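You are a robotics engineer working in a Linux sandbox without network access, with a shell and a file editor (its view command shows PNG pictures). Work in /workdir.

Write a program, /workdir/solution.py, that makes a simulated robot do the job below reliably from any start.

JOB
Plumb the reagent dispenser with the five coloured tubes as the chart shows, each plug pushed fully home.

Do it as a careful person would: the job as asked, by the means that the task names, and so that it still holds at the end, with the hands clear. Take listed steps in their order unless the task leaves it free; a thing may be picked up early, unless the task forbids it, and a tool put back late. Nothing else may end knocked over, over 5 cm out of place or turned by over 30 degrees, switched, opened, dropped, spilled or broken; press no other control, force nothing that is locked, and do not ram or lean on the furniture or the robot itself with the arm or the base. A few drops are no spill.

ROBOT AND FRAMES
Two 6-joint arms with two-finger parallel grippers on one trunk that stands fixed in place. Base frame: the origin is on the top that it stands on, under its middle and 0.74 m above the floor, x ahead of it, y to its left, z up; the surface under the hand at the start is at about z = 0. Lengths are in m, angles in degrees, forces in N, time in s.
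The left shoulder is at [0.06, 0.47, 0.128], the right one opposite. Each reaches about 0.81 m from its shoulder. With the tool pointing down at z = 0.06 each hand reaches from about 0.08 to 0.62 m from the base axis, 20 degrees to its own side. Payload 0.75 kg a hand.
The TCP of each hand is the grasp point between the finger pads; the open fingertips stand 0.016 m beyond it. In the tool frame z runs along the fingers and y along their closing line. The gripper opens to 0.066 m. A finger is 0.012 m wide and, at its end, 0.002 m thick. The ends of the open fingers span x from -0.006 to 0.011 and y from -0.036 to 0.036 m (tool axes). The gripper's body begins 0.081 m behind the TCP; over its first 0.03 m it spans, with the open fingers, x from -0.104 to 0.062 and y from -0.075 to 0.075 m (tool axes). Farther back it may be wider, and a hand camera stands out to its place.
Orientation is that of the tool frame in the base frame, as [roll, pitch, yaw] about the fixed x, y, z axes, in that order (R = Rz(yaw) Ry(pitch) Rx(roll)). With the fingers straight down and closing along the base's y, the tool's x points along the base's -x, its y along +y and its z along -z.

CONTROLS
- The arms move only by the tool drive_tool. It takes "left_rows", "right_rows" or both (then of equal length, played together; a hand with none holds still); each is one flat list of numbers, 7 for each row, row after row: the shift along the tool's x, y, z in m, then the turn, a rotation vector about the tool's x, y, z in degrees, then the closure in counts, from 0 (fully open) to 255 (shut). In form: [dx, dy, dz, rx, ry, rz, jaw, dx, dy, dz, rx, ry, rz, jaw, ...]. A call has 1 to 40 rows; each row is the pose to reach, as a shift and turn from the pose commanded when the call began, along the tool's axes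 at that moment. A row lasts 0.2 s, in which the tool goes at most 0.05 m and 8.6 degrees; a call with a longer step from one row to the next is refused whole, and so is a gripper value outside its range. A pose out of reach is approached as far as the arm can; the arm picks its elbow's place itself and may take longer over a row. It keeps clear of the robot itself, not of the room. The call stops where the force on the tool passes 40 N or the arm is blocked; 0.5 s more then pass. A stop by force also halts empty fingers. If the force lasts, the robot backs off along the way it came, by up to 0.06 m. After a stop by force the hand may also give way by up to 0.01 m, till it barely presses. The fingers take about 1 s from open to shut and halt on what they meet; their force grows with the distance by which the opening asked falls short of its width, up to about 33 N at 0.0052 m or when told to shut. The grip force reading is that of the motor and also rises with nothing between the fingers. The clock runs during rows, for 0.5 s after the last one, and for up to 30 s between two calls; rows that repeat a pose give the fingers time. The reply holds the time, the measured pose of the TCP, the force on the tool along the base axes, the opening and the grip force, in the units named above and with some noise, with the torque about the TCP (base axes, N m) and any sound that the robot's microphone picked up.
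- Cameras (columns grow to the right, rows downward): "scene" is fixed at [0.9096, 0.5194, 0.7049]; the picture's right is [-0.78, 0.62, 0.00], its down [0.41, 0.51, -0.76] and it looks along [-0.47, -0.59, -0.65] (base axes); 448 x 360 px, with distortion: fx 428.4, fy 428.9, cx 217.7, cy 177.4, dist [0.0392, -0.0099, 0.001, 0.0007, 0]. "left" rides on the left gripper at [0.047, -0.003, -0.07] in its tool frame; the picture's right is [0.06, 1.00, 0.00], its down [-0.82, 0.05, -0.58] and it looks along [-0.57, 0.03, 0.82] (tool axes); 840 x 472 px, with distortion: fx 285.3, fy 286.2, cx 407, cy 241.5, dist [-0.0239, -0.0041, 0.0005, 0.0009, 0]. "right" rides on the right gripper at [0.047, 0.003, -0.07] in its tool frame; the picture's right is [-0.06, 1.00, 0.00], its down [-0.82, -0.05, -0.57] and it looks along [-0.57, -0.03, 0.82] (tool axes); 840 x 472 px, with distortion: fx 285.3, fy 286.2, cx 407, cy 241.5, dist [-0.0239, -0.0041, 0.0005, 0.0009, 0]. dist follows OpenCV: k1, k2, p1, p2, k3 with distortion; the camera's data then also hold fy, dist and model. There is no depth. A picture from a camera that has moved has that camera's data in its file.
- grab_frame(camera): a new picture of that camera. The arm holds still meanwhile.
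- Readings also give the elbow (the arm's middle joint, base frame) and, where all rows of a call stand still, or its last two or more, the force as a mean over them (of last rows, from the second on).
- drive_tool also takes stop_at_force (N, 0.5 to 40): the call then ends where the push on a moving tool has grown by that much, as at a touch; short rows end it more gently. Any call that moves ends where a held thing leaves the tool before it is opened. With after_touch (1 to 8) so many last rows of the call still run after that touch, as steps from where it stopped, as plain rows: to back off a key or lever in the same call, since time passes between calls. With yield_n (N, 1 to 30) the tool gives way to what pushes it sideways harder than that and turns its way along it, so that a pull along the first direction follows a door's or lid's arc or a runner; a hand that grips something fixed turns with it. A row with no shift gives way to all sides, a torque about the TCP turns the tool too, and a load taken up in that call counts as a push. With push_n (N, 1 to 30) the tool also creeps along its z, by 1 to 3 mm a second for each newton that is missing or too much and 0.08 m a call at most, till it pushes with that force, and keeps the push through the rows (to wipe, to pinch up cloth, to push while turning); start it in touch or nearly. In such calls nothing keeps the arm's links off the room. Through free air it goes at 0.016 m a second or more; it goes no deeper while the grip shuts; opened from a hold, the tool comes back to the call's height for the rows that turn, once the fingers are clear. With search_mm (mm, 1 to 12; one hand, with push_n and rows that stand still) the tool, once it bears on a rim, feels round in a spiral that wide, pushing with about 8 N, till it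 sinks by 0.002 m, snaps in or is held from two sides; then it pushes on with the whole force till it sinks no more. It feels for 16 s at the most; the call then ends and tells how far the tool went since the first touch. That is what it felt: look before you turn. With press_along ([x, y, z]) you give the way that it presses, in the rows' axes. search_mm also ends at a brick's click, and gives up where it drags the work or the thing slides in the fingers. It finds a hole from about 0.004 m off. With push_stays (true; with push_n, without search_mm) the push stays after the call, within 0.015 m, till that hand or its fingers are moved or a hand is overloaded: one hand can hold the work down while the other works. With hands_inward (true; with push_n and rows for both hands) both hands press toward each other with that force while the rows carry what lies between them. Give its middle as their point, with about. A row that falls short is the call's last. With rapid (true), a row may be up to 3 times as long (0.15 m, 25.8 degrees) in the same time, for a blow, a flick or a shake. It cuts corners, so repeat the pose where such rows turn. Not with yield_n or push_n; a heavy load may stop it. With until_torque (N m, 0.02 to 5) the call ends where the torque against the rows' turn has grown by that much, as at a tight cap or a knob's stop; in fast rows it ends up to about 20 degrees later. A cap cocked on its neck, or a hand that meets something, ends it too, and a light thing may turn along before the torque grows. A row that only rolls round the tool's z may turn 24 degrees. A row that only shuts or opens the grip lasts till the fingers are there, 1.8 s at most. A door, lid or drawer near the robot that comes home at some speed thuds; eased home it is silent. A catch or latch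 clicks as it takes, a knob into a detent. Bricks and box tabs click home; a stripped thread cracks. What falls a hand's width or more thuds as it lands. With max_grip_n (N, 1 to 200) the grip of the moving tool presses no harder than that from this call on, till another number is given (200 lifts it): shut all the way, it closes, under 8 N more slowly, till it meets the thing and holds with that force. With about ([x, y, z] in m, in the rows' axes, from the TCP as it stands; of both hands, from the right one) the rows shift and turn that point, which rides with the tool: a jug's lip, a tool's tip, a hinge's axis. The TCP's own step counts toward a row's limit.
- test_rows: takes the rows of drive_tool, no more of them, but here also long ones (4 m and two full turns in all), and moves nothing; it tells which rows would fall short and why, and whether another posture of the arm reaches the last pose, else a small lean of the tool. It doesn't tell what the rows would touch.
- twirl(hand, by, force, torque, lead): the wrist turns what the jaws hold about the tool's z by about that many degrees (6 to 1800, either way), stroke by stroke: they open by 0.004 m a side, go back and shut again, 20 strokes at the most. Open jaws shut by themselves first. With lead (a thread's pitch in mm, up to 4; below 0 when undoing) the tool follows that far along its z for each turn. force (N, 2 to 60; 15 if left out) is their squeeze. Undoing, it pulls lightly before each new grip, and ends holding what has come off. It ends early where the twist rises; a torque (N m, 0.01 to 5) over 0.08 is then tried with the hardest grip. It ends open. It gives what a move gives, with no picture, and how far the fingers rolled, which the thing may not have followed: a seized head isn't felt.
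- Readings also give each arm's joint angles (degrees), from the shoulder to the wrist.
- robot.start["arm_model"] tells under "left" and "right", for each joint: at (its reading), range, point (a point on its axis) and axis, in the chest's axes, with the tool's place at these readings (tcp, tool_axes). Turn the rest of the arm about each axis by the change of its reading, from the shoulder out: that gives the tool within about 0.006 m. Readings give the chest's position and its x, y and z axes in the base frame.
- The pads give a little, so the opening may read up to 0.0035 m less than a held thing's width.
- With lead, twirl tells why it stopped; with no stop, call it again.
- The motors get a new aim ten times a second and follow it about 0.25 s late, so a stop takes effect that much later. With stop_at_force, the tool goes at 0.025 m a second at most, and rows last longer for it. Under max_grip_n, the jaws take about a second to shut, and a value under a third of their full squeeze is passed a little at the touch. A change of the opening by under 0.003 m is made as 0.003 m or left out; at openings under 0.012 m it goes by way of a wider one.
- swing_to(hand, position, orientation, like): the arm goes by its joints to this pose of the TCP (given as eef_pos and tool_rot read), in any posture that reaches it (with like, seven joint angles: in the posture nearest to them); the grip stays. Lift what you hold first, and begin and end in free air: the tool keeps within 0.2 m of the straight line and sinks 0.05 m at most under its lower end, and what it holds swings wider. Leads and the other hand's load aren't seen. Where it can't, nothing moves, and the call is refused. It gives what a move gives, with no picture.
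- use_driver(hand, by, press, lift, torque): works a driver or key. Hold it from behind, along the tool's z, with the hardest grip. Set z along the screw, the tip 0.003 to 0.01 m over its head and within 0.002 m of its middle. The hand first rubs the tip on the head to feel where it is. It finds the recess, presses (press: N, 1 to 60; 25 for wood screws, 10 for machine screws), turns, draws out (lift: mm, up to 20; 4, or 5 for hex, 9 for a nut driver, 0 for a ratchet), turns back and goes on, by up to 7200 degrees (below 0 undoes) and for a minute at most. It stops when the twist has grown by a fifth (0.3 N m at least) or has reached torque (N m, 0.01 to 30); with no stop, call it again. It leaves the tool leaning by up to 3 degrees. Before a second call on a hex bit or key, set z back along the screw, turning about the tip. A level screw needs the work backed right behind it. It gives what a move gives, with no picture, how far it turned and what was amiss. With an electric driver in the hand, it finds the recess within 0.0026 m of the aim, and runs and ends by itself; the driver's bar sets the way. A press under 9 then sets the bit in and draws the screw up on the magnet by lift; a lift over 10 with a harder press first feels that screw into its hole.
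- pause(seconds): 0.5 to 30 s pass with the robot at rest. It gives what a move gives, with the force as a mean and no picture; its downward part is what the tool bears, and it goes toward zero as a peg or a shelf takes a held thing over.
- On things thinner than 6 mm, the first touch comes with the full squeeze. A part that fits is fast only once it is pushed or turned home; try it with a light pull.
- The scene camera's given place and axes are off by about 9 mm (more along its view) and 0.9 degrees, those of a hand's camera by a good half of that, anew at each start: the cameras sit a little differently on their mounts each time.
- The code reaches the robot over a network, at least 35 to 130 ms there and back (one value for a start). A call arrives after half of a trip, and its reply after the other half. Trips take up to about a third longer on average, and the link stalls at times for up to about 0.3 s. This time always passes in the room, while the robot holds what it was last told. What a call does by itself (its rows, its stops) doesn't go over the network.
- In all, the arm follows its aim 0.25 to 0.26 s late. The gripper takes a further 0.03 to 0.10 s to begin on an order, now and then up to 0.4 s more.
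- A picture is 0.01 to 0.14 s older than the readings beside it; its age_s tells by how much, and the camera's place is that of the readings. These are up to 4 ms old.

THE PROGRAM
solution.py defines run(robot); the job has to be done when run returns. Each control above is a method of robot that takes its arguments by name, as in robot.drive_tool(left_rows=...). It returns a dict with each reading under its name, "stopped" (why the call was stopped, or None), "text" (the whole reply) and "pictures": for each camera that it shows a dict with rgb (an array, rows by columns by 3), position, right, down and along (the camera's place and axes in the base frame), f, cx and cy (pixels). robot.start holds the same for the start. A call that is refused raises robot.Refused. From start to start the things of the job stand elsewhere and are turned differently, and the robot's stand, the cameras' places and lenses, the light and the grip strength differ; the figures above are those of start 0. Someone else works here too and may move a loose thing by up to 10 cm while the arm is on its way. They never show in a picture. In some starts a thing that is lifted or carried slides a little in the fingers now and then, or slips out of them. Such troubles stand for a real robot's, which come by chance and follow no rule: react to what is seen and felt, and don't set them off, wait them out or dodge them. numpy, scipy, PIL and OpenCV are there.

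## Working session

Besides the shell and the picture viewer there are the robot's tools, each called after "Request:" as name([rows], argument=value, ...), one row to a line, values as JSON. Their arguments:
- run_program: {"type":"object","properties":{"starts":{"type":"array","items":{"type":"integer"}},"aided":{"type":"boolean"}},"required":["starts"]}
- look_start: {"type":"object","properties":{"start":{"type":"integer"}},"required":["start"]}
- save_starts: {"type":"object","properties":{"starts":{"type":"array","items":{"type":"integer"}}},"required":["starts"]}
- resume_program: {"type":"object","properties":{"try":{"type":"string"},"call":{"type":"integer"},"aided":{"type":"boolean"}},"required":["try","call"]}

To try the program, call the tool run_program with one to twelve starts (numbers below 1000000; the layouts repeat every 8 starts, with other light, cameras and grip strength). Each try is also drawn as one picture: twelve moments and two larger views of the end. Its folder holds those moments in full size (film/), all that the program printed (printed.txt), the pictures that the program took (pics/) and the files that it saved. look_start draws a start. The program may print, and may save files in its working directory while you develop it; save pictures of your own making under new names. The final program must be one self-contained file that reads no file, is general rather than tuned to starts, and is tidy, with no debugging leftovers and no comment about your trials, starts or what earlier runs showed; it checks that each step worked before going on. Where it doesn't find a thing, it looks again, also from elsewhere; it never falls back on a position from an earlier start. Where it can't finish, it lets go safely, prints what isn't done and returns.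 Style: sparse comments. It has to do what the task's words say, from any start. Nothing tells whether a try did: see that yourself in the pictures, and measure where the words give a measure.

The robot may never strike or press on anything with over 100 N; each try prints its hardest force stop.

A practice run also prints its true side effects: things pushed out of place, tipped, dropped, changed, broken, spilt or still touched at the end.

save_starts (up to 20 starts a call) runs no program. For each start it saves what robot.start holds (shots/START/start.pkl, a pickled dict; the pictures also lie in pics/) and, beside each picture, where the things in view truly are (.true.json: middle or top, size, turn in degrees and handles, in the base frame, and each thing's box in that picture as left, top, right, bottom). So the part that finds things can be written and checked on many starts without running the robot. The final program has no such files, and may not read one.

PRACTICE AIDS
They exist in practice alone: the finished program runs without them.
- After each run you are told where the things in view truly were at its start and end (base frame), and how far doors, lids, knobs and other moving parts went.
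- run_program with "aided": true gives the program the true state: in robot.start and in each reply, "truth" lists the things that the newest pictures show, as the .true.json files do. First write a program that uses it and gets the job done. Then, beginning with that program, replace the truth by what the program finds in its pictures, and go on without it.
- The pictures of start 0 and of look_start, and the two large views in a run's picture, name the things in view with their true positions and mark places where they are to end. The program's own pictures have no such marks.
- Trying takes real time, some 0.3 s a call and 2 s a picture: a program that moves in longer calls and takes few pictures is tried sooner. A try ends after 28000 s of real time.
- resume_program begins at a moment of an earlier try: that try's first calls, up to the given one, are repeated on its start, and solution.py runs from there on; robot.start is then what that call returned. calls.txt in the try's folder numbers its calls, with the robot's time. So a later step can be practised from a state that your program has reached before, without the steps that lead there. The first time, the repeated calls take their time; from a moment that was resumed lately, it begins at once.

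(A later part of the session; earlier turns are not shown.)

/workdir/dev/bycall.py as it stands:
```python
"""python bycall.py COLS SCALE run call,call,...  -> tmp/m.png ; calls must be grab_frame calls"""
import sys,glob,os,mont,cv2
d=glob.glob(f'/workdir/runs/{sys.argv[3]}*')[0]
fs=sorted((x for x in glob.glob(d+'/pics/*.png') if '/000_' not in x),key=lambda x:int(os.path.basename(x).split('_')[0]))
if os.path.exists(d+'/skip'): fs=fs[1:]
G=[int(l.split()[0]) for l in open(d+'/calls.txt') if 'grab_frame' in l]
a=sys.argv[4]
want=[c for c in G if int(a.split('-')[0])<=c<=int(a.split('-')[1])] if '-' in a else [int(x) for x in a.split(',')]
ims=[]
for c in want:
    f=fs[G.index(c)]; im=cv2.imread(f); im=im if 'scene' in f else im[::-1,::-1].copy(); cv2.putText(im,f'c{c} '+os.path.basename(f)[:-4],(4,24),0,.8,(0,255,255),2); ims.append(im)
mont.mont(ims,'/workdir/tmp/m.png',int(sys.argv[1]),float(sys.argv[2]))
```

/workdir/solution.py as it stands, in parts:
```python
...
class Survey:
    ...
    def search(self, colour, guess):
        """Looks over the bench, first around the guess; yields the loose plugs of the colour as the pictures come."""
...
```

```bash
cd /workdir; cat > dev/lint.py <<'E'
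import ast,re,collections
s=open('/workdir/solution.py').read(); t=ast.parse(s)
used=collections.Counter(n.id for n in ast.walk(t) if isinstance(n,ast.Name) and isinstance(n.ctx,ast.Load))+collections.Counter(n.attr for n in ast.walk(t) if isinstance(n,ast.Attribute) and isinstance(n.ctx,ast.Load))
for n in ast.walk(t):
    if isinstance(n,(ast.FunctionDef,ast.ClassDef)) and not used[n.name] and not n.name.startswith('__') and n.name!='run': print('unused def',n.name)
    if isinstance(n,ast.Name) and isinstance(n.ctx,ast.Store) and not used[n.id] and n.id!='_': print('unused name',n.id,n.lineno)
    if isinstance(n,ast.Attribute) and isinstance(n.ctx,ast.Store) and not used[n.attr]: print('unused attr',n.attr,n.lineno)
    if isinstance(n,ast.FunctionDef):
        loads={x.id for x in ast.walk(n) if isinstance(x,ast.Name) and isinstance(x.ctx,ast.Load)}
        for a in n.args.args:
            if a.arg not in loads and a.arg!='self': print('unused arg',n.name,a.arg)
        for x in ast.walk(n):
            if isinstance(x,ast.Name) and isinstance(x.ctx,ast.Store) and x.id not in loads and x.id!='_': print('unused local',n.name,x.id)
print([l for l in s.splitlines() if re.search(r'\bopen\(|pickle|print\(|truth',l)])
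print('longest',max(map(len,s.splitlines())))
E
python dev/lint.py; head -30 solution.py; grep -n "^\s*#" solution.py | cut -c1-190; sed -n '/def advance/,/def recover/p' solution.py
```

```text
unused arg chart_marks _
['                print(f"{tube.colour} tube: {trouble}")', '        print(f"Stopped: {trouble}")', '    print(f"Not plumbed: {\', \'.join(missing)}" if missing else "All five tubes are plumbed.")']
longest 177
"""Plumbs the reagent dispenser: five tubes, ten plugs, each pushed home and checked by eye."""
import collections
import contextlib
import copy
import functools
import itertools

import cv2
import numpy as np
from scipy import ndimage
from scipy.optimize import least_squares
from scipy.spatial.distance import cdist
from scipy.spatial.transform import Rotation

UP = np.array([0.0, 0.0, 1.0])
SIDES = ("left", "right")


# ---------------------------------------------------------------- geometry

def unit(v):
    v = np.asarray(v, float)
    return v / np.maximum(np.linalg.norm(v, axis=-1, keepdims=True), 1e-12)


def norm(v):
    return np.linalg.norm(v, axis=-1)


def turn(vector):
19:# ---------------------------------------------------------------- geometry
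234:# ---------------------------------------------------------------- arm geometry
332:# ---------------------------------------------------------------- the things, in their own frames
334:# Dispenser frame: on the table under the row of ports, x to its front, y from the bottles to the nozzle.
352:# Chart frame: on the table under the middle of the board's front edge; the print is placed across and up the board.
359:# Plug frame: in the middle of the hexagonal body, z toward the nose, y through two corners of the hexagon.
376:# ---------------------------------------------------------------- pictures
786:# ---------------------------------------------------------------- plugs in pictures
1030:    # A plug may lean a little in its bore, which shows least in the height of its top.
1053:# ---------------------------------------------------------------- the arms
1292:# ---------------------------------------------------------------- keeping clear
1299:# Ways to leave or reach a pose: back along the fingers, up, and out toward the open table.
1486:# ---------------------------------------------------------------- getting to know the bench
1713:                # No plug can be lower than home: such a reading has mistaken the collar's rim for its foot.
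1724:# ---------------------------------------------------------------- choosing poses
1835:        # A hanging plug is taken deeper into the fingers, as it is hard to tell how far off it is.
1940:        # A tube that leads back past the hand can hook over the gripper's body.
1974:# ---------------------------------------------------------------- the job
2009:    # ---- taking hold and letting go
2047:            # The camera sees the plug side on, so one picture can misjudge its lean.
2231:    # ---- getting the second plug into the other hand
2347:    # ---- plugging in
2392:            # The plug has some play between the pads, so the last of its tilt is only halved.
2502:    # ---- the course of the work
    def advance(self, tube, stuck):
        """Does the next step for the tube from whatever state it is in; when `stuck` there, goes a step back instead."""
        seated, holders, first = self.seated(tube), self.holders(), next(iter(tube.ports))
        unsure = [port for port in seated if port in self.unsure]
        poor = [arm for arm in holders if stuck or not self.suits(tube, arm, arm.grasp, not seated and tube.regrips < 2)]
        if unsure and not stuck:
            self.push_home(self.unsure[unsure[0]], unsure[0], self.retake(tube, self.unsure[unsure[0]], unsure[0]))
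        elif unsure:
            self.unplug(tube, self.unsure.pop(unsure[0]), unsure[0])
        elif seated and poor:
            self.lay_down(tube, holders[0])
        elif seated and holders:
            self.give_way(tube, self.room.other(holders[0]))
            port = tube.partner(seated[0])
            self.insert(tube, holders[0], port, self.follow_on(tube, holders[0], port))
        elif seated and stuck and not seated[0].startswith("bottle"):
            self.unplug(tube, tube.arm_for(seated[0]), seated[0])
        elif not holders:
            self.pick(tube, choosy=bool(seated) and not seated[0].startswith("bottle"))
        elif len(holders) == 2 and poor:
            failed_at_port, tube.regrips = stuck and tube.way_back, tube.regrips + 1
            self.loosen(tube)
            tube.afresh = bool(failed_at_port and first.held) or tube.regrips > 2
        elif len(holders) == 2:
            self.insert(tube, first, tube.ports[first], self.carry(tube, first))
        elif poor or tube.afresh:
            self.start_over(tube, holders[0], stuck)
        else:
            self.catch(tube, holders[0])

    def recover(self, tube):
```

```bash
cd /workdir; cp solution.py tmp/solution_v13.py; cp -r src tmp/src_v13; python -c "import solution"
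```

```text
(no output)
```

Request:
run_program(starts=[111,112,113,114,115,116,117])

```text
start 111: the program ran to its end; ended at 1183 s after 802 calls; force stops 0; side effects: none; picture: runs/065_start111/film.png
truly, at the start (base frame, m): red tube middle [0.201, -0.162, 0.003]; red plug middle [0.239, -0.047, 0.007], turned -106.0 degrees; red plug middle [0.204, -0.037, 0.007], turned -100.0 degrees; yellow tube middle [0.258, 0.144, 0.003]; yellow plug middle [0.252, 0.024, 0.007], turned -100.0 degrees; yellow plug middle [0.217, 0.033, 0.007], turned -108.0 degrees; blue tube middle [0.296, 0.29, 0.003]; blue plug middle [0.344, 0.215, 0.007], turned -66.0 degrees; blue plug middle [0.31, 0.202, 0.007], turned -65.0 degrees; green tube middle [0.344, 0.052, 0.003]; green plug middle [0.333, -0.032, 0.007], turned -108.0 degrees; green plug middle [0.299, -0.019, 0.007], turned -99.0 degrees; orange tube middle [0.346, -0.198, 0.003]; orange plug middle [0.316, -0.114, 0.007], turned -50.0 degrees; orange plug middle [0.285, -0.133, 0.007], turned -55.0 degrees; rinse bottle middle [0.125, -0.107, 0.064], turned 90.0 degrees
truly, at the end (base frame, m): red tube middle [0.12, -0.1, 0.198]; red plug middle [0.125, -0.243, 0.129], turned -81.0 degrees; red plug middle [0.125, 0.014, 0.07], turned -103.0 degrees; yellow tube middle [0.164, -0.048, 0.169]; yellow plug middle [0.125, 0.05, 0.07], turned 176.0 degrees; blue tube middle [0.137, -0.043, 0.172]; blue plug middle [0.125, -0.022, 0.07], turned -124.0 degrees; blue plug middle [0.125, -0.106, 0.129], turned -69.0 degrees; green tube middle [0.153, 0.123, 0.13]; green plug middle [0.125, 0.086, 0.07], turned -110.0 degrees; green plug middle [0.125, 0.152, 0.082], turned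 8.0 degrees; orange tube middle [0.099, 0.219, 0.164]; orange plug middle [0.125, 0.192, 0.082], turned -71.0 degrees; orange plug middle [0.125, 0.272, 0.116], turned -122.0 degrees; buffer bottle middle [0.125, -0.243, 0.064], turned 90.0 degrees; dye bottle middle [0.126, -0.175, 0.064], turned 90.0 degrees
blue tube: the plug in bottle C is not home
green tube: a hand is held back
yellow tube: the plug moves away from the hand
yellow tube: the fingers did not close on the plug
All five tubes are plumbed.

start 112: the program ran to its end; ended at 1138 s after 758 calls; force stops 0; side effects: none; picture: runs/065_start112/film.png
truly, at the start (base frame, m): red tube middle [0.557, -0.225, 0.005]; red plug middle [0.486, -0.119, 0.008], turned -143.0 degrees; red plug middle [0.468, -0.147, 0.007], turned 134.0 degrees; yellow tube middle [0.462, 0.119, 0.003]; yellow plug middle [0.506, 0.009, 0.007], turned -62.0 degrees; yellow plug middle [0.471, 0.001, 0.007], turned -86.0 degrees; blue tube middle [0.563, 0.24, 0.003]; blue plug middle [0.581, 0.153, 0.007], turned -86.0 degrees; blue plug middle [0.545, 0.153, 0.007], turned -86.0 degrees; green tube middle [0.56, 0.034, 0.003]; green plug middle [0.587, -0.046, 0.007], turned -82.0 degrees; green plug middle [0.551, -0.049, 0.007], turned -72.0 degrees; orange tube middle [0.555, -0.241, 0.006]; orange plug middle [0.6, -0.163, 0.008], turned 153.0 degrees; orange plug middle [0.566, -0.154, 0.008], turned 158.0 degrees; rinse bottle middle [0.375, -0.157, 0.064], turned 90.0 degrees
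truly, at the end (base frame, m): red tube middle [0.424, -0.163, 0.155]; red plug middle [0.376, -0.293, 0.129], turned -60.0 degrees; red plug middle [0.375, -0.036, 0.07], turned -128.0 degrees; yellow tube middle [0.393, -0.119, 0.125]; yellow plug middle [0.375, -0.225, 0.129], turned -179.0 degrees; yellow plug middle [0.375, 0.0, 0.07], turned -149.0 degrees; blue tube middle [0.397, -0.129, 0.122]; blue plug middle [0.375, -0.157, 0.129], turned -65.0 degrees; blue plug middle [0.375, -0.072, 0.07], turned -75.0 degrees; green tube middle [0.356, 0.095, 0.086]; green plug middle [0.375, 0.102, 0.082], turned 40.0 degrees; green plug middle [0.375, 0.036, 0.07], turned 112.0 degrees; orange tube middle [0.376, 0.169, 0.178]; orange plug middle [0.375, 0.142, 0.082], turned -83.0 degrees; orange plug middle [0.375, 0.222, 0.116], turned -44.0 degrees; buffer bottle middle [0.375, -0.293, 0.064], turned 90.0 degrees
All five tubes are plumbed.

start 113: the program ran to its end; ended at 1054 s after 697 calls; force stops 0; side effects: none; picture: runs/065_start113/film.png
truly, at the start (base frame, m): red tube middle [0.206, -0.223, 0.004]; red plug middle [0.25, -0.11, 0.007], turned -17.0 degrees; red plug middle [0.219, -0.098, 0.007], turned -13.0 degrees; yellow tube middle [0.262, 0.153, 0.003]; yellow plug middle [0.252, 0.033, 0.007], turned -48.0 degrees; yellow plug middle [0.219, 0.048, 0.007], turned -128.0 degrees; blue tube middle [0.327, 0.29, 0.003]; blue plug middle [0.333, 0.202, 0.007], turned -93.0 degrees; blue plug middle [0.298, 0.207, 0.007], turned -144.0 degrees; green tube middle [0.268, 0.033, 0.003]; green plug middle [0.243, -0.032, 0.007], turned -37.0 degrees; green plug middle [0.207, -0.025, 0.007], turned -123.0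 degrees; orange tube middle [0.279, -0.289, 0.003]; orange plug middle [0.322, -0.211, 0.007], turned -96.0 degrees; orange plug middle [0.296, -0.204, 0.007], turned -120.0 degrees; rinse bottle middle [0.125, -0.107, 0.064], turned 90.0 degrees
truly, at the end (base frame, m): red tube middle [0.138, -0.1, 0.196]; red plug middle [0.125, -0.243, 0.129], turned -67.0 degrees; red plug middle [0.125, 0.014, 0.07], turned -119.0 degrees; yellow tube middle [0.159, -0.054, 0.152]; yellow plug middle [0.125, 0.05, 0.07], turned 174.0 degrees; yellow plug middle [0.125, -0.175, 0.129], turned 29.0 degrees; blue tube middle [0.143, -0.045, 0.17]; blue plug middle [0.125, -0.022, 0.07], turned -124.0 degrees; blue plug middle [0.125, -0.107, 0.129], turned -76.0 degrees; green tube middle [0.158, 0.11, 0.121]; green plug middle [0.125, 0.086, 0.07], turned -141.0 degrees; green plug middle [0.125, 0.152, 0.082], turned 8.0 degrees; orange tube middle [0.146, 0.247, 0.117]; orange plug middle [0.125, 0.272, 0.116], turned -91.0 degrees; orange plug middle [0.125, 0.192, 0.082], turned -74.0 degrees; buffer bottle middle [0.125, -0.243, 0.064], turned 90.0 degrees
orange tube: the arm did not get to its pose: stopped in row 10 (right hand): the held thing left the tool; the commanded pose is now the measured one
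All five tubes are plumbed.

start 114: the program ran to its end; ended at 1109 s after 713 calls; force stops 0; side effects: none; picture: runs/065_start114/film.png
truly, at the start (base frame, m): red tube middle [0.478, -0.254, 0.003]; red plug middle [0.501, -0.132, 0.007], turned -81.0 degrees; red plug middle [0.465, -0.13, 0.007], turned -81.0 degrees; yellow tube middle [0.48, 0.137, 0.003]; yellow plug middle [0.51, 0.022, 0.007], turned -68.0 degrees; yellow plug middle [0.475, 0.018, 0.007], turned -93.0 degrees; blue tube middle [0.556, 0.274, 0.003]; blue plug middle [0.562, 0.186, 0.007], turned -94.0 degrees; blue plug middle [0.526, 0.191, 0.007], turned -94.0 degrees; green tube middle [0.584, -0.021, 0.003]; green plug middle [0.574, -0.105, 0.007], turned -107.0 degrees; green plug middle [0.54, -0.093, 0.007], turned -98.0 degrees; orange tube middle [0.604, -0.29, 0.003]; orange plug middle [0.593, -0.202, 0.007], turned -63.0 degrees; orange plug middle [0.559, -0.214, 0.007], turned -66.0 degrees; tubing chart middle [0.171, 0.101, 0.133], turned 86.0 degrees
truly, at the end (base frame, m): red tube middle [0.422, -0.161, 0.158]; red plug middle [0.375, -0.293, 0.129], turned -90.0 degrees; red plug middle [0.375, -0.036, 0.07], turned -130.0 degrees; yellow tube middle [0.426, -0.106, 0.152]; yellow plug middle [0.375, 0.0, 0.07], turned -115.0 degrees; yellow plug middle [0.376, -0.224, 0.129], turned -79.0 degrees; blue tube middle [0.382, -0.093, 0.171]; blue plug middle [0.375, -0.072, 0.07], turned -96.0 degrees; blue plug middle [0.375, -0.157, 0.129], turned -41.0 degrees; green tube middle [0.381, 0.063, 0.156]; green plug middle [0.375, 0.036, 0.07], turned -55.0 degrees; green plug middle [0.375, 0.102, 0.082], turned 29.0 degrees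; orange tube middle [0.399, 0.193, 0.117]; orange plug middle [0.375, 0.222, 0.116], turned -98.0 degrees; orange plug middle [0.375, 0.142, 0.082], turned -90.0 degrees; buffer bottle middle [0.375, -0.293, 0.064], turned 90.0 degrees
All five tubes are plumbed.

start 115: the program ran to its end; ended at 1481 s after 894 calls; force stops 0; side effects: none; picture: runs/065_start115/film.png
truly, at the start (base frame, m): red tube middle [0.484, -0.177, 0.003]; red plug middle [0.508, -0.055, 0.007], turned -81.0 degrees; red plug middle [0.472, -0.053, 0.007], turned -81.0 degrees; yellow tube middle [0.495, 0.207, 0.003]; yellow plug middle [0.494, 0.085, 0.007], turned -153.0 degrees; yellow plug middle [0.461, 0.099, 0.007], turned -173.0 degrees; blue tube middle [0.544, 0.256, 0.003]; blue plug middle [0.559, 0.169, 0.007], turned -88.0 degrees; blue plug middle [0.523, 0.17, 0.007], turned -88.0 degrees; green tube middle [0.566, 0.011, 0.003]; green plug middle [0.582, -0.072, 0.007], turned -90.0 degrees; green plug middle [0.546, -0.07, 0.007], turned -81.0 degrees; orange tube middle [0.564, -0.338, 0.003]; orange plug middle [0.567, -0.25, 0.007], turned -74.0 degrees; orange plug middle [0.531, -0.256, 0.007], turned -77.0 degrees; tubing chart middle [0.188, 0.148, 0.133], turned 89.0 degrees
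truly, at the end (base frame, m): red tube middle [0.427, -0.162, 0.162]; red plug middle [0.375, -0.293, 0.129], turned -90.0 degrees; red plug middle [0.375, -0.036, 0.07], turned -112.0 degrees; yellow tube middle [0.424, -0.111, 0.159]; yellow plug middle [0.375, 0.0, 0.07], turned -116.0 degrees; yellow plug middle [0.375, -0.225, 0.129], turned -78.0 degrees; blue tube middle [0.386, -0.094, 0.168]; blue plug middle [0.375, -0.072, 0.07], turned -75.0 degrees; blue plug middle [0.375, -0.156, 0.129], turned -46.0 degrees; green tube middle [0.381, 0.094, 0.133]; green plug middle [0.375, 0.036, 0.07], turned -54.0 degrees; green plug middle [0.375, 0.102, 0.082], turned 50.0 degrees; orange tube middle [0.403, 0.191, 0.123]; orange plug middle [0.375, 0.222, 0.116], turned -84.0 degrees; orange plug middle [0.375, 0.142, 0.082], turned -101.0 degrees; buffer bottle middle [0.375, -0.293, 0.064], turned 90.0 degrees
Not plumbed: orange

start 116: the program ran to its end; ended at 1030 s after 685 calls; force stops 0; side effects: none; picture: runs/065_start116/film.png
truly, at the start (base frame, m): red tube middle [0.474, -0.253, 0.003]; red plug middle [0.497, -0.131, 0.007], turned -85.0 degrees; red plug middle [0.461, -0.13, 0.007], turned -78.0 degrees; yellow tube middle [0.49, 0.08, 0.003]; yellow plug middle [0.503, -0.041, 0.007], turned -94.0 degrees; yellow plug middle [0.468, -0.031, 0.007], turned -122.0 degrees; blue tube middle [0.532, 0.146, 0.003]; blue plug middle [0.56, 0.062, 0.007], turned -80.0 degrees; blue plug middle [0.524, 0.058, 0.007], turned -81.0 degrees; green tube middle [0.57, 0.021, 0.003]; green plug middle [0.6, -0.044, 0.007], turned -91.0 degrees; green plug middle [0.564, -0.044, 0.007], turned -174.0 degrees;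 orange tube middle [0.525, -0.28, 0.003]; orange plug middle [0.555, -0.197, 0.007], turned -93.0 degrees; orange plug middle [0.519, -0.191, 0.007], turned -94.0 degrees; tubing chart middle [0.205, -0.007, 0.133], turned 87.0 degrees
truly, at the end (base frame, m): red tube middle [0.425, -0.159, 0.164]; red plug middle [0.375, -0.293, 0.129], turned -95.0 degrees; red plug middle [0.375, -0.036, 0.07], turned -134.0 degrees; yellow tube middle [0.392, -0.125, 0.18]; yellow plug middle [0.375, -0.225, 0.129], turned -126.0 degrees; yellow plug middle [0.375, 0.0, 0.07], turned -120.0 degrees; blue tube middle [0.383, -0.091, 0.167]; blue plug middle [0.375, -0.072, 0.07], turned -90.0 degrees; blue plug middle [0.375, -0.157, 0.129], turned -40.0 degrees; green tube middle [0.371, 0.068, 0.087]; green plug middle [0.375, 0.102, 0.082], turned -81.0 degrees; green plug middle [0.375, 0.036, 0.07], turned -152.0 degrees; orange tube middle [0.399, 0.194, 0.118]; orange plug middle [0.375, 0.222, 0.116], turned -99.0 degrees; orange plug middle [0.375, 0.142, 0.082], turned -91.0 degrees; buffer bottle middle [0.375, -0.293, 0.064], turned 90.0 degrees
All five tubes are plumbed.

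start 117: the program ran to its end; ended at 1126 s after 736 calls; force stops 0; side effects: none; picture: runs/065_start117/film.png
truly, at the start (base frame, m): red tube middle [0.478, -0.282, 0.003]; red plug middle [0.487, -0.159, 0.007], turned -74.0 degrees; red plug middle [0.451, -0.161, 0.007], turned -74.0 degrees; yellow tube middle [0.5, 0.025, 0.003]; yellow plug middle [0.508, -0.09, 0.007], turned -127.0 degrees; yellow plug middle [0.465, -0.093, 0.007], turned -97.0 degrees; blue tube middle [0.583, 0.234, 0.003]; blue plug middle [0.605, 0.148, 0.007], turned -84.0 degrees; blue plug middle [0.569, 0.146, 0.007], turned -83.0 degrees; green tube middle [0.575, 0.033, 0.003]; green plug middle [0.535, -0.049, 0.007], turned -123.0 degrees; green plug middle [0.49, 0.011, 0.007], turned 52.0 degrees; orange tube middle [0.566, -0.215, 0.003]; orange plug middle [0.58, -0.127, 0.007], turned -82.0 degrees; orange plug middle [0.544, -0.129, 0.007], turned -85.0 degrees; tubing chart middle [0.174, 0.043, 0.133], turned 86.0 degrees
truly, at the end (base frame, m): red tube middle [0.398, -0.152, 0.19]; red plug middle [0.375, -0.293, 0.129], turned -91.0 degrees; red plug middle [0.375, -0.036, 0.07], turned -132.0 degrees; yellow tube middle [0.38, -0.1, 0.2]; yellow plug middle [0.376, -0.225, 0.129], turned -19.0 degrees; yellow plug middle [0.375, 0.0, 0.07], turned 29.0 degrees; blue tube middle [0.401, -0.1, 0.164]; blue plug middle [0.375, -0.072, 0.07], turned -91.0 degrees; blue plug middle [0.375, -0.157, 0.129], turned -80.0 degrees; green tube middle [0.398, 0.08, 0.13]; green plug middle [0.375, 0.036, 0.07], turned 111.0 degrees; green plug middle [0.375, 0.102, 0.082], turned 37.0 degrees; orange tube middle [0.384, 0.168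, 0.176]; orange plug middle [0.375, 0.142, 0.082], turned -95.0 degrees; orange plug middle [0.375, 0.222, 0.116], turned -125.0 degrees; buffer bottle middle [0.375, -0.293, 0.064], turned 90.0 degrees
yellow tube: the fingers did not close on the plug
All five tubes are plumbed.
```

```bash
cd /workdir; tail -n 260 runs/065_start115/calls.txt | cut -c1-90 | awk '{printf "%s | ", $0} NR%3==0{print ""}' | head -90; cd dev; python bycall.py 4 0.45 065_start115 660-894
```

```text
635 932.0 s drive_tool | 636 933.6 s drive_tool | 637 934.7 s drive_tool | 
638 935.9 s drive_tool | 639 936.9 s drive_tool | 640 938.0 s drive_tool | 
641 938.1 s grab_frame | 642 939.3 s drive_tool | 643 940.4 s drive_tool | 
644 941.4 s drive_tool | 645 942.3 s drive_tool | 646 949.0 s drive_tool | 
647 951.3 s drive_tool | 648 952.4 s drive_tool | 649 953.3 s drive_tool | 
650 954.3 s drive_tool | 651 955.2 s drive_tool | 652 956.2 s drive_tool | 
653 957.2 s drive_tool | 654 958.1 s drive_tool | 655 959.2 s drive_tool | 
656 960.2 s drive_tool | 657 961.0 s drive_tool | 658 961.0 s grab_frame | 
659 962.2 s drive_tool | 660 962.9 s drive_tool | 661 963.0 s grab_frame | 
662 964.1 s drive_tool | 663 964.9 s drive_tool | 664 966.7 s drive_tool | 
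665 967.9 s drive_tool | 666 967.9 s grab_frame | 667 969.6 s drive_tool | 
668 971.2 s drive_tool | 669 972.4 s drive_tool | 670 973.5 s drive_tool | 
671 974.5 s drive_tool | 672 975.8 s drive_tool | 673 975.9 s grab_frame | 
674 977.2 s drive_tool | 675 978.2 s drive_tool | 676 979.2 s drive_tool | 
677 980.4 s drive_tool | 678 981.3 s drive_tool | 679 989.5 s drive_tool | 
680 993.8 s drive_tool | 681 995.2 s drive_tool | 682 995.2 s grab_frame | 
683 998.6 s drive_tool | 684 998.7 s grab_frame | 685 1002.3 s drive_tool | 
686 1005.3 s drive_tool | 687 1007.3 s drive_tool | 688 1007.3 s grab_frame | 
689 1010.1 s drive_tool | 690 1010.9 s swing_to | 691 1010.9 s grab_frame | 
692 1014.0 s drive_tool | 693 1020.4 s drive_tool | 694 1020.5 s grab_frame | 
695 1022.5 s drive_tool | 696 1022.5 s grab_frame | 697 1026.1 s drive_tool | 
698 1026.1 s grab_frame | 699 1027.8 s drive_tool | 700 1027.9 s grab_frame | 
701 1034.5 s drive_tool | 702 1034.5 s grab_frame | 703 1039.5 s drive_tool | 
704 1039.5 s grab_frame | 705 1042.1 s drive_tool | 706 1042.1 s grab_frame | 
707 1047.0 s drive_tool | 708 1047.1 s grab_frame | 709 1052.8 s drive_tool | 
710 1058.5 s drive_tool | 711 1064.1 s drive_tool | 712 1064.2 s grab_frame | 
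713 1067.8 s drive_tool | 714 1067.8 s grab_frame | 715 1071.4 s drive_tool | 
716 1071.5 s grab_frame | 717 1080.6 s drive_tool | 718 1088.4 s drive_tool | 
719 1088.4 s grab_frame | 720 1093.5 s drive_tool | 721 1094.8 s drive_tool | 
722 1098.6 s drive_tool | 723 1098.7 s grab_frame | 724 1100.1 s drive_tool | 
725 1101.0 s drive_tool | 726 1101.8 s drive_tool | 727 1103.0 s drive_tool | 
728 1104.5 s drive_tool | 729 1105.7 s drive_tool | 730 1106.8 s drive_tool | 
731 1108.0 s drive_tool | 732 1109.1 s drive_tool | 733 1110.3 s drive_tool | 
734 1111.5 s drive_tool | 735 1112.7 s drive_tool | 736 1113.6 s drive_tool | 
737 1114.8 s drive_tool | 738 1114.8 s grab_frame | 739 1116.1 s drive_tool | 
740 1117.2 s drive_tool | 741 1118.2 s drive_tool | 742 1119.3 s drive_tool | 
743 1123.0 s drive_tool | 744 1126.9 s drive_tool | 745 1128.3 s drive_tool | 
746 1128.3 s grab_frame | 747 1132.3 s drive_tool | 748 1135.5 s drive_tool | 
749 1135.5 s grab_frame | 750 1140.5 s drive_tool | 751 1140.6 s grab_frame | 
752 1143.4 s drive_tool | 753 1143.5 s grab_frame | 754 1146.7 s drive_tool | 
755 1146.8 s grab_frame | 756 1153.6 s drive_tool | 757 1157.0 s drive_tool | 
758 1157.1 s grab_frame | 759 1163.7 s drive_tool | 760 1163.8 s grab_frame | 
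761 1165.9 s drive_tool | 762 1165.9 s grab_frame | 763 1172.0 s drive_tool | 
764 1173.2 s drive_tool | 765 1181.2 s drive_tool | 766 1181.3 s grab_frame | 
767 1182.7 s drive_tool | 768 1183.7 s drive_tool | 769 1184.4 s drive_tool | 
770 1185.4 s drive_tool | 771 1186.6 s drive_tool | 772 1187.7 s drive_tool | 
773 1188.9 s drive_tool | 774 1190.1 s drive_tool | 775 1191.2 s drive_tool | 
776 1192.4 s drive_tool | 777 1193.6 s drive_tool | 778 1194.7 s drive_tool | 
779 1195.7 s drive_tool | 780 1196.9 s drive_tool | 781 1196.9 s grab_frame | 
782 1198.1 s drive_tool | 783 1199.2 s drive_tool | 784 1200.2 s drive_tool | 
785 1201.1 s drive_tool | 786 1202.1 s drive_tool | 787 1208.5 s drive_tool | 
788 1212.3 s drive_tool | 789 1212.4 s grab_frame | 790 1216.4 s drive_tool | 
791 1219.3 s drive_tool | 792 1220.7 s drive_tool | 793 1220.8 s grab_frame | 
794 1228.6 s drive_tool | 795 1228.6 s grab_frame | 796 1236.0 s drive_tool | 
797 1239.1 s drive_tool | 798 1239.2 s grab_frame | 799 1243.0 s drive_tool | 
800 1248.2 s drive_tool | 801 1248.2 s grab_frame | 802 1254.4 s drive_tool | 
803 1257.0 s drive_tool | 804 1257.1 s grab_frame | 805 1263.9 s drive_tool | 
806 1263.9 s grab_frame | 807 1266.6 s drive_tool | 808 1266.6 s grab_frame | 
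809 1272.3 s drive_tool | 810 1272.3 s grab_frame | 811 1277.3 s drive_tool | 
812 1281.9 s drive_tool | 813 1282.0 s grab_frame | 814 1288.7 s drive_tool | 
815 1293.8 s drive_tool | 816 1293.8 s grab_frame | 817 1299.3 s drive_tool | 
818 1299.3 s grab_frame | 819 1304.3 s drive_tool | 820 1304.4 s grab_frame | 
821 1307.1 s drive_tool | 822 1307.1 s grab_frame | 823 1313.1 s drive_tool | 
824 1318.1 s drive_tool | 825 1322.2 s drive_tool | 826 1322.2 s grab_frame | 
827 1327.0 s drive_tool | 828 1328.2 s drive_tool | 829 1335.1 s drive_tool | 
830 1335.2 s grab_frame | 831 1336.6 s drive_tool | 832 1337.7 s drive_tool | 
833 1338.5 s drive_tool | 834 1339.4 s drive_tool | 835 1340.6 s drive_tool | 
836 1341.7 s drive_tool | 837 1342.9 s drive_tool | 838 1344.1 s drive_tool | 
839 1345.2 s drive_tool | 840 1346.4 s drive_tool | 841 1347.6 s drive_tool | 
842 1348.8 s drive_tool | 843 1350.6 s drive_tool | 844 1351.8 s drive_tool | 
845 1351.8 s grab_frame | 846 1353.0 s drive_tool | 847 1354.1 s drive_tool | 
848 1355.1 s drive_tool | 849 1356.0 s drive_tool | 850 1357.0 s drive_tool | 
851 1365.8 s drive_tool | 852 1370.5 s drive_tool | 853 1370.5 s grab_frame | 
854 1374.7 s drive_tool | 855 1378.5 s drive_tool | 856 1380.3 s drive_tool | 
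857 1380.3 s grab_frame | 858 1388.9 s drive_tool | 859 1389.0 s grab_frame | 
860 1395.9 s drive_tool | 861 1398.9 s drive_tool | 862 1398.9 s grab_frame | 
863 1402.7 s drive_tool | 864 1405.2 s drive_tool | 865 1405.3 s grab_frame | 
866 1408.8 s drive_tool | 867 1408.9 s grab_frame | 868 1411.2 s drive_tool | 
869 1411.2 s grab_frame | 870 1416.2 s drive_tool | 871 1419.8 s drive_tool | 
872 1419.9 s grab_frame | 873 1422.2 s drive_tool | 874 1422.2 s grab_frame | 
875 1426.7 s drive_tool | 876 1426.8 s grab_frame | 877 1432.6 s drive_tool | 
878 1438.3 s drive_tool | 879 1443.6 s drive_tool | 880 1443.7 s grab_frame | 
881 1446.7 s drive_tool | 882 1446.8 s grab_frame | 883 1449.5 s drive_tool | 
884 1449.5 s grab_frame | 885 1451.8 s drive_tool | 886 1451.9 s grab_frame | 
887 1461.7 s drive_tool | 888 1465.7 s drive_tool | 889 1465.7 s grab_frame | 
890 1471.4 s drive_tool | 891 1475.6 s drive_tool | 892 1476.4 s swing_to | 
893 1476.5 s grab_frame | 894 1481.0 s drive_tool | 
```

View /workdir/runs/065_start111/film.png

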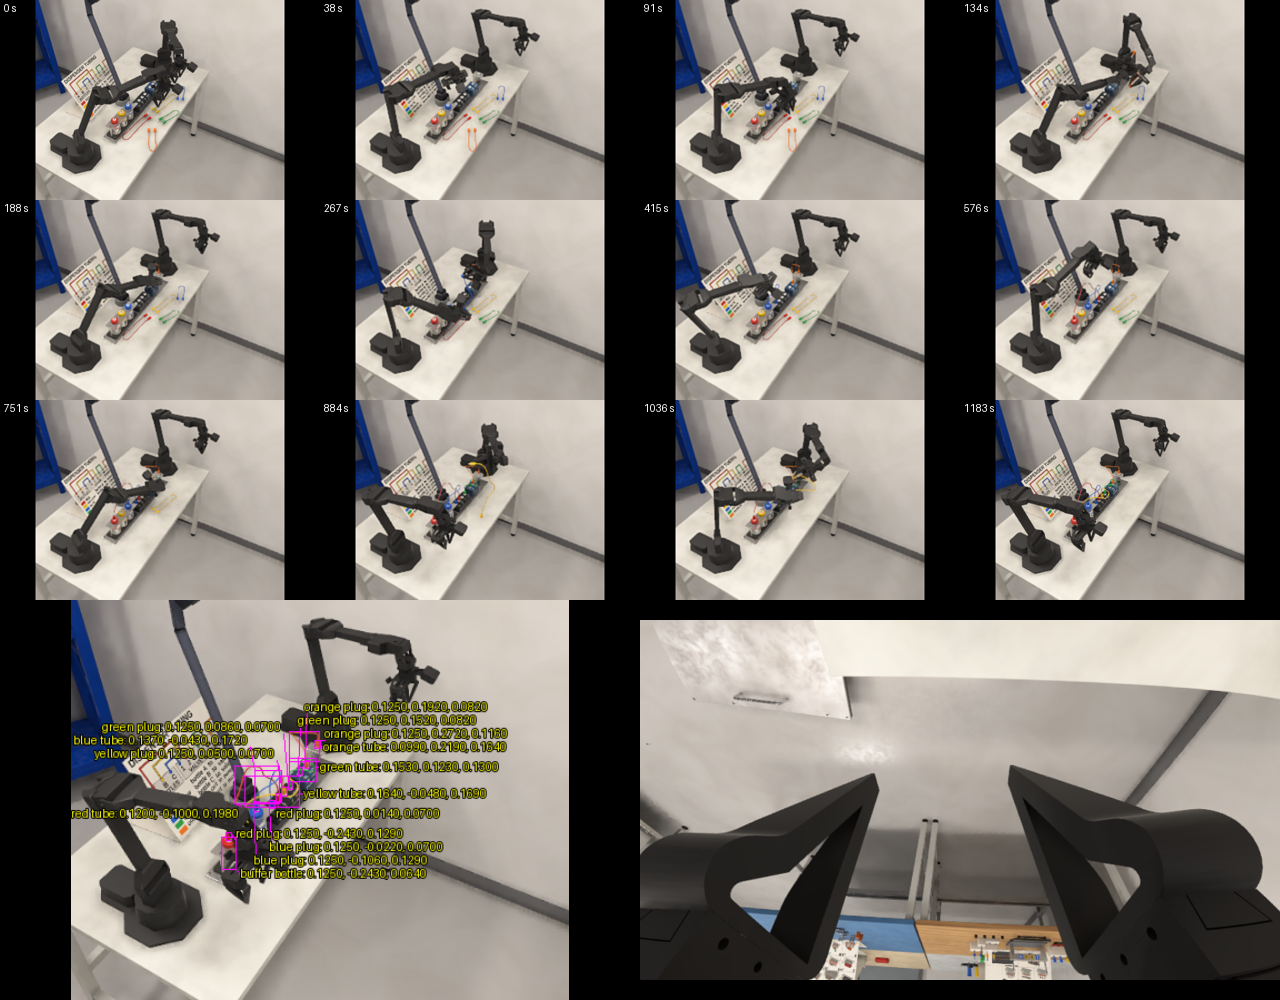

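```bash
cd /workdir/dev; cp ../tmp/m.png ../tmp/m115.png; python bycall.py 2 0.9 065_start111 786-802
```

```text
(no output)
```

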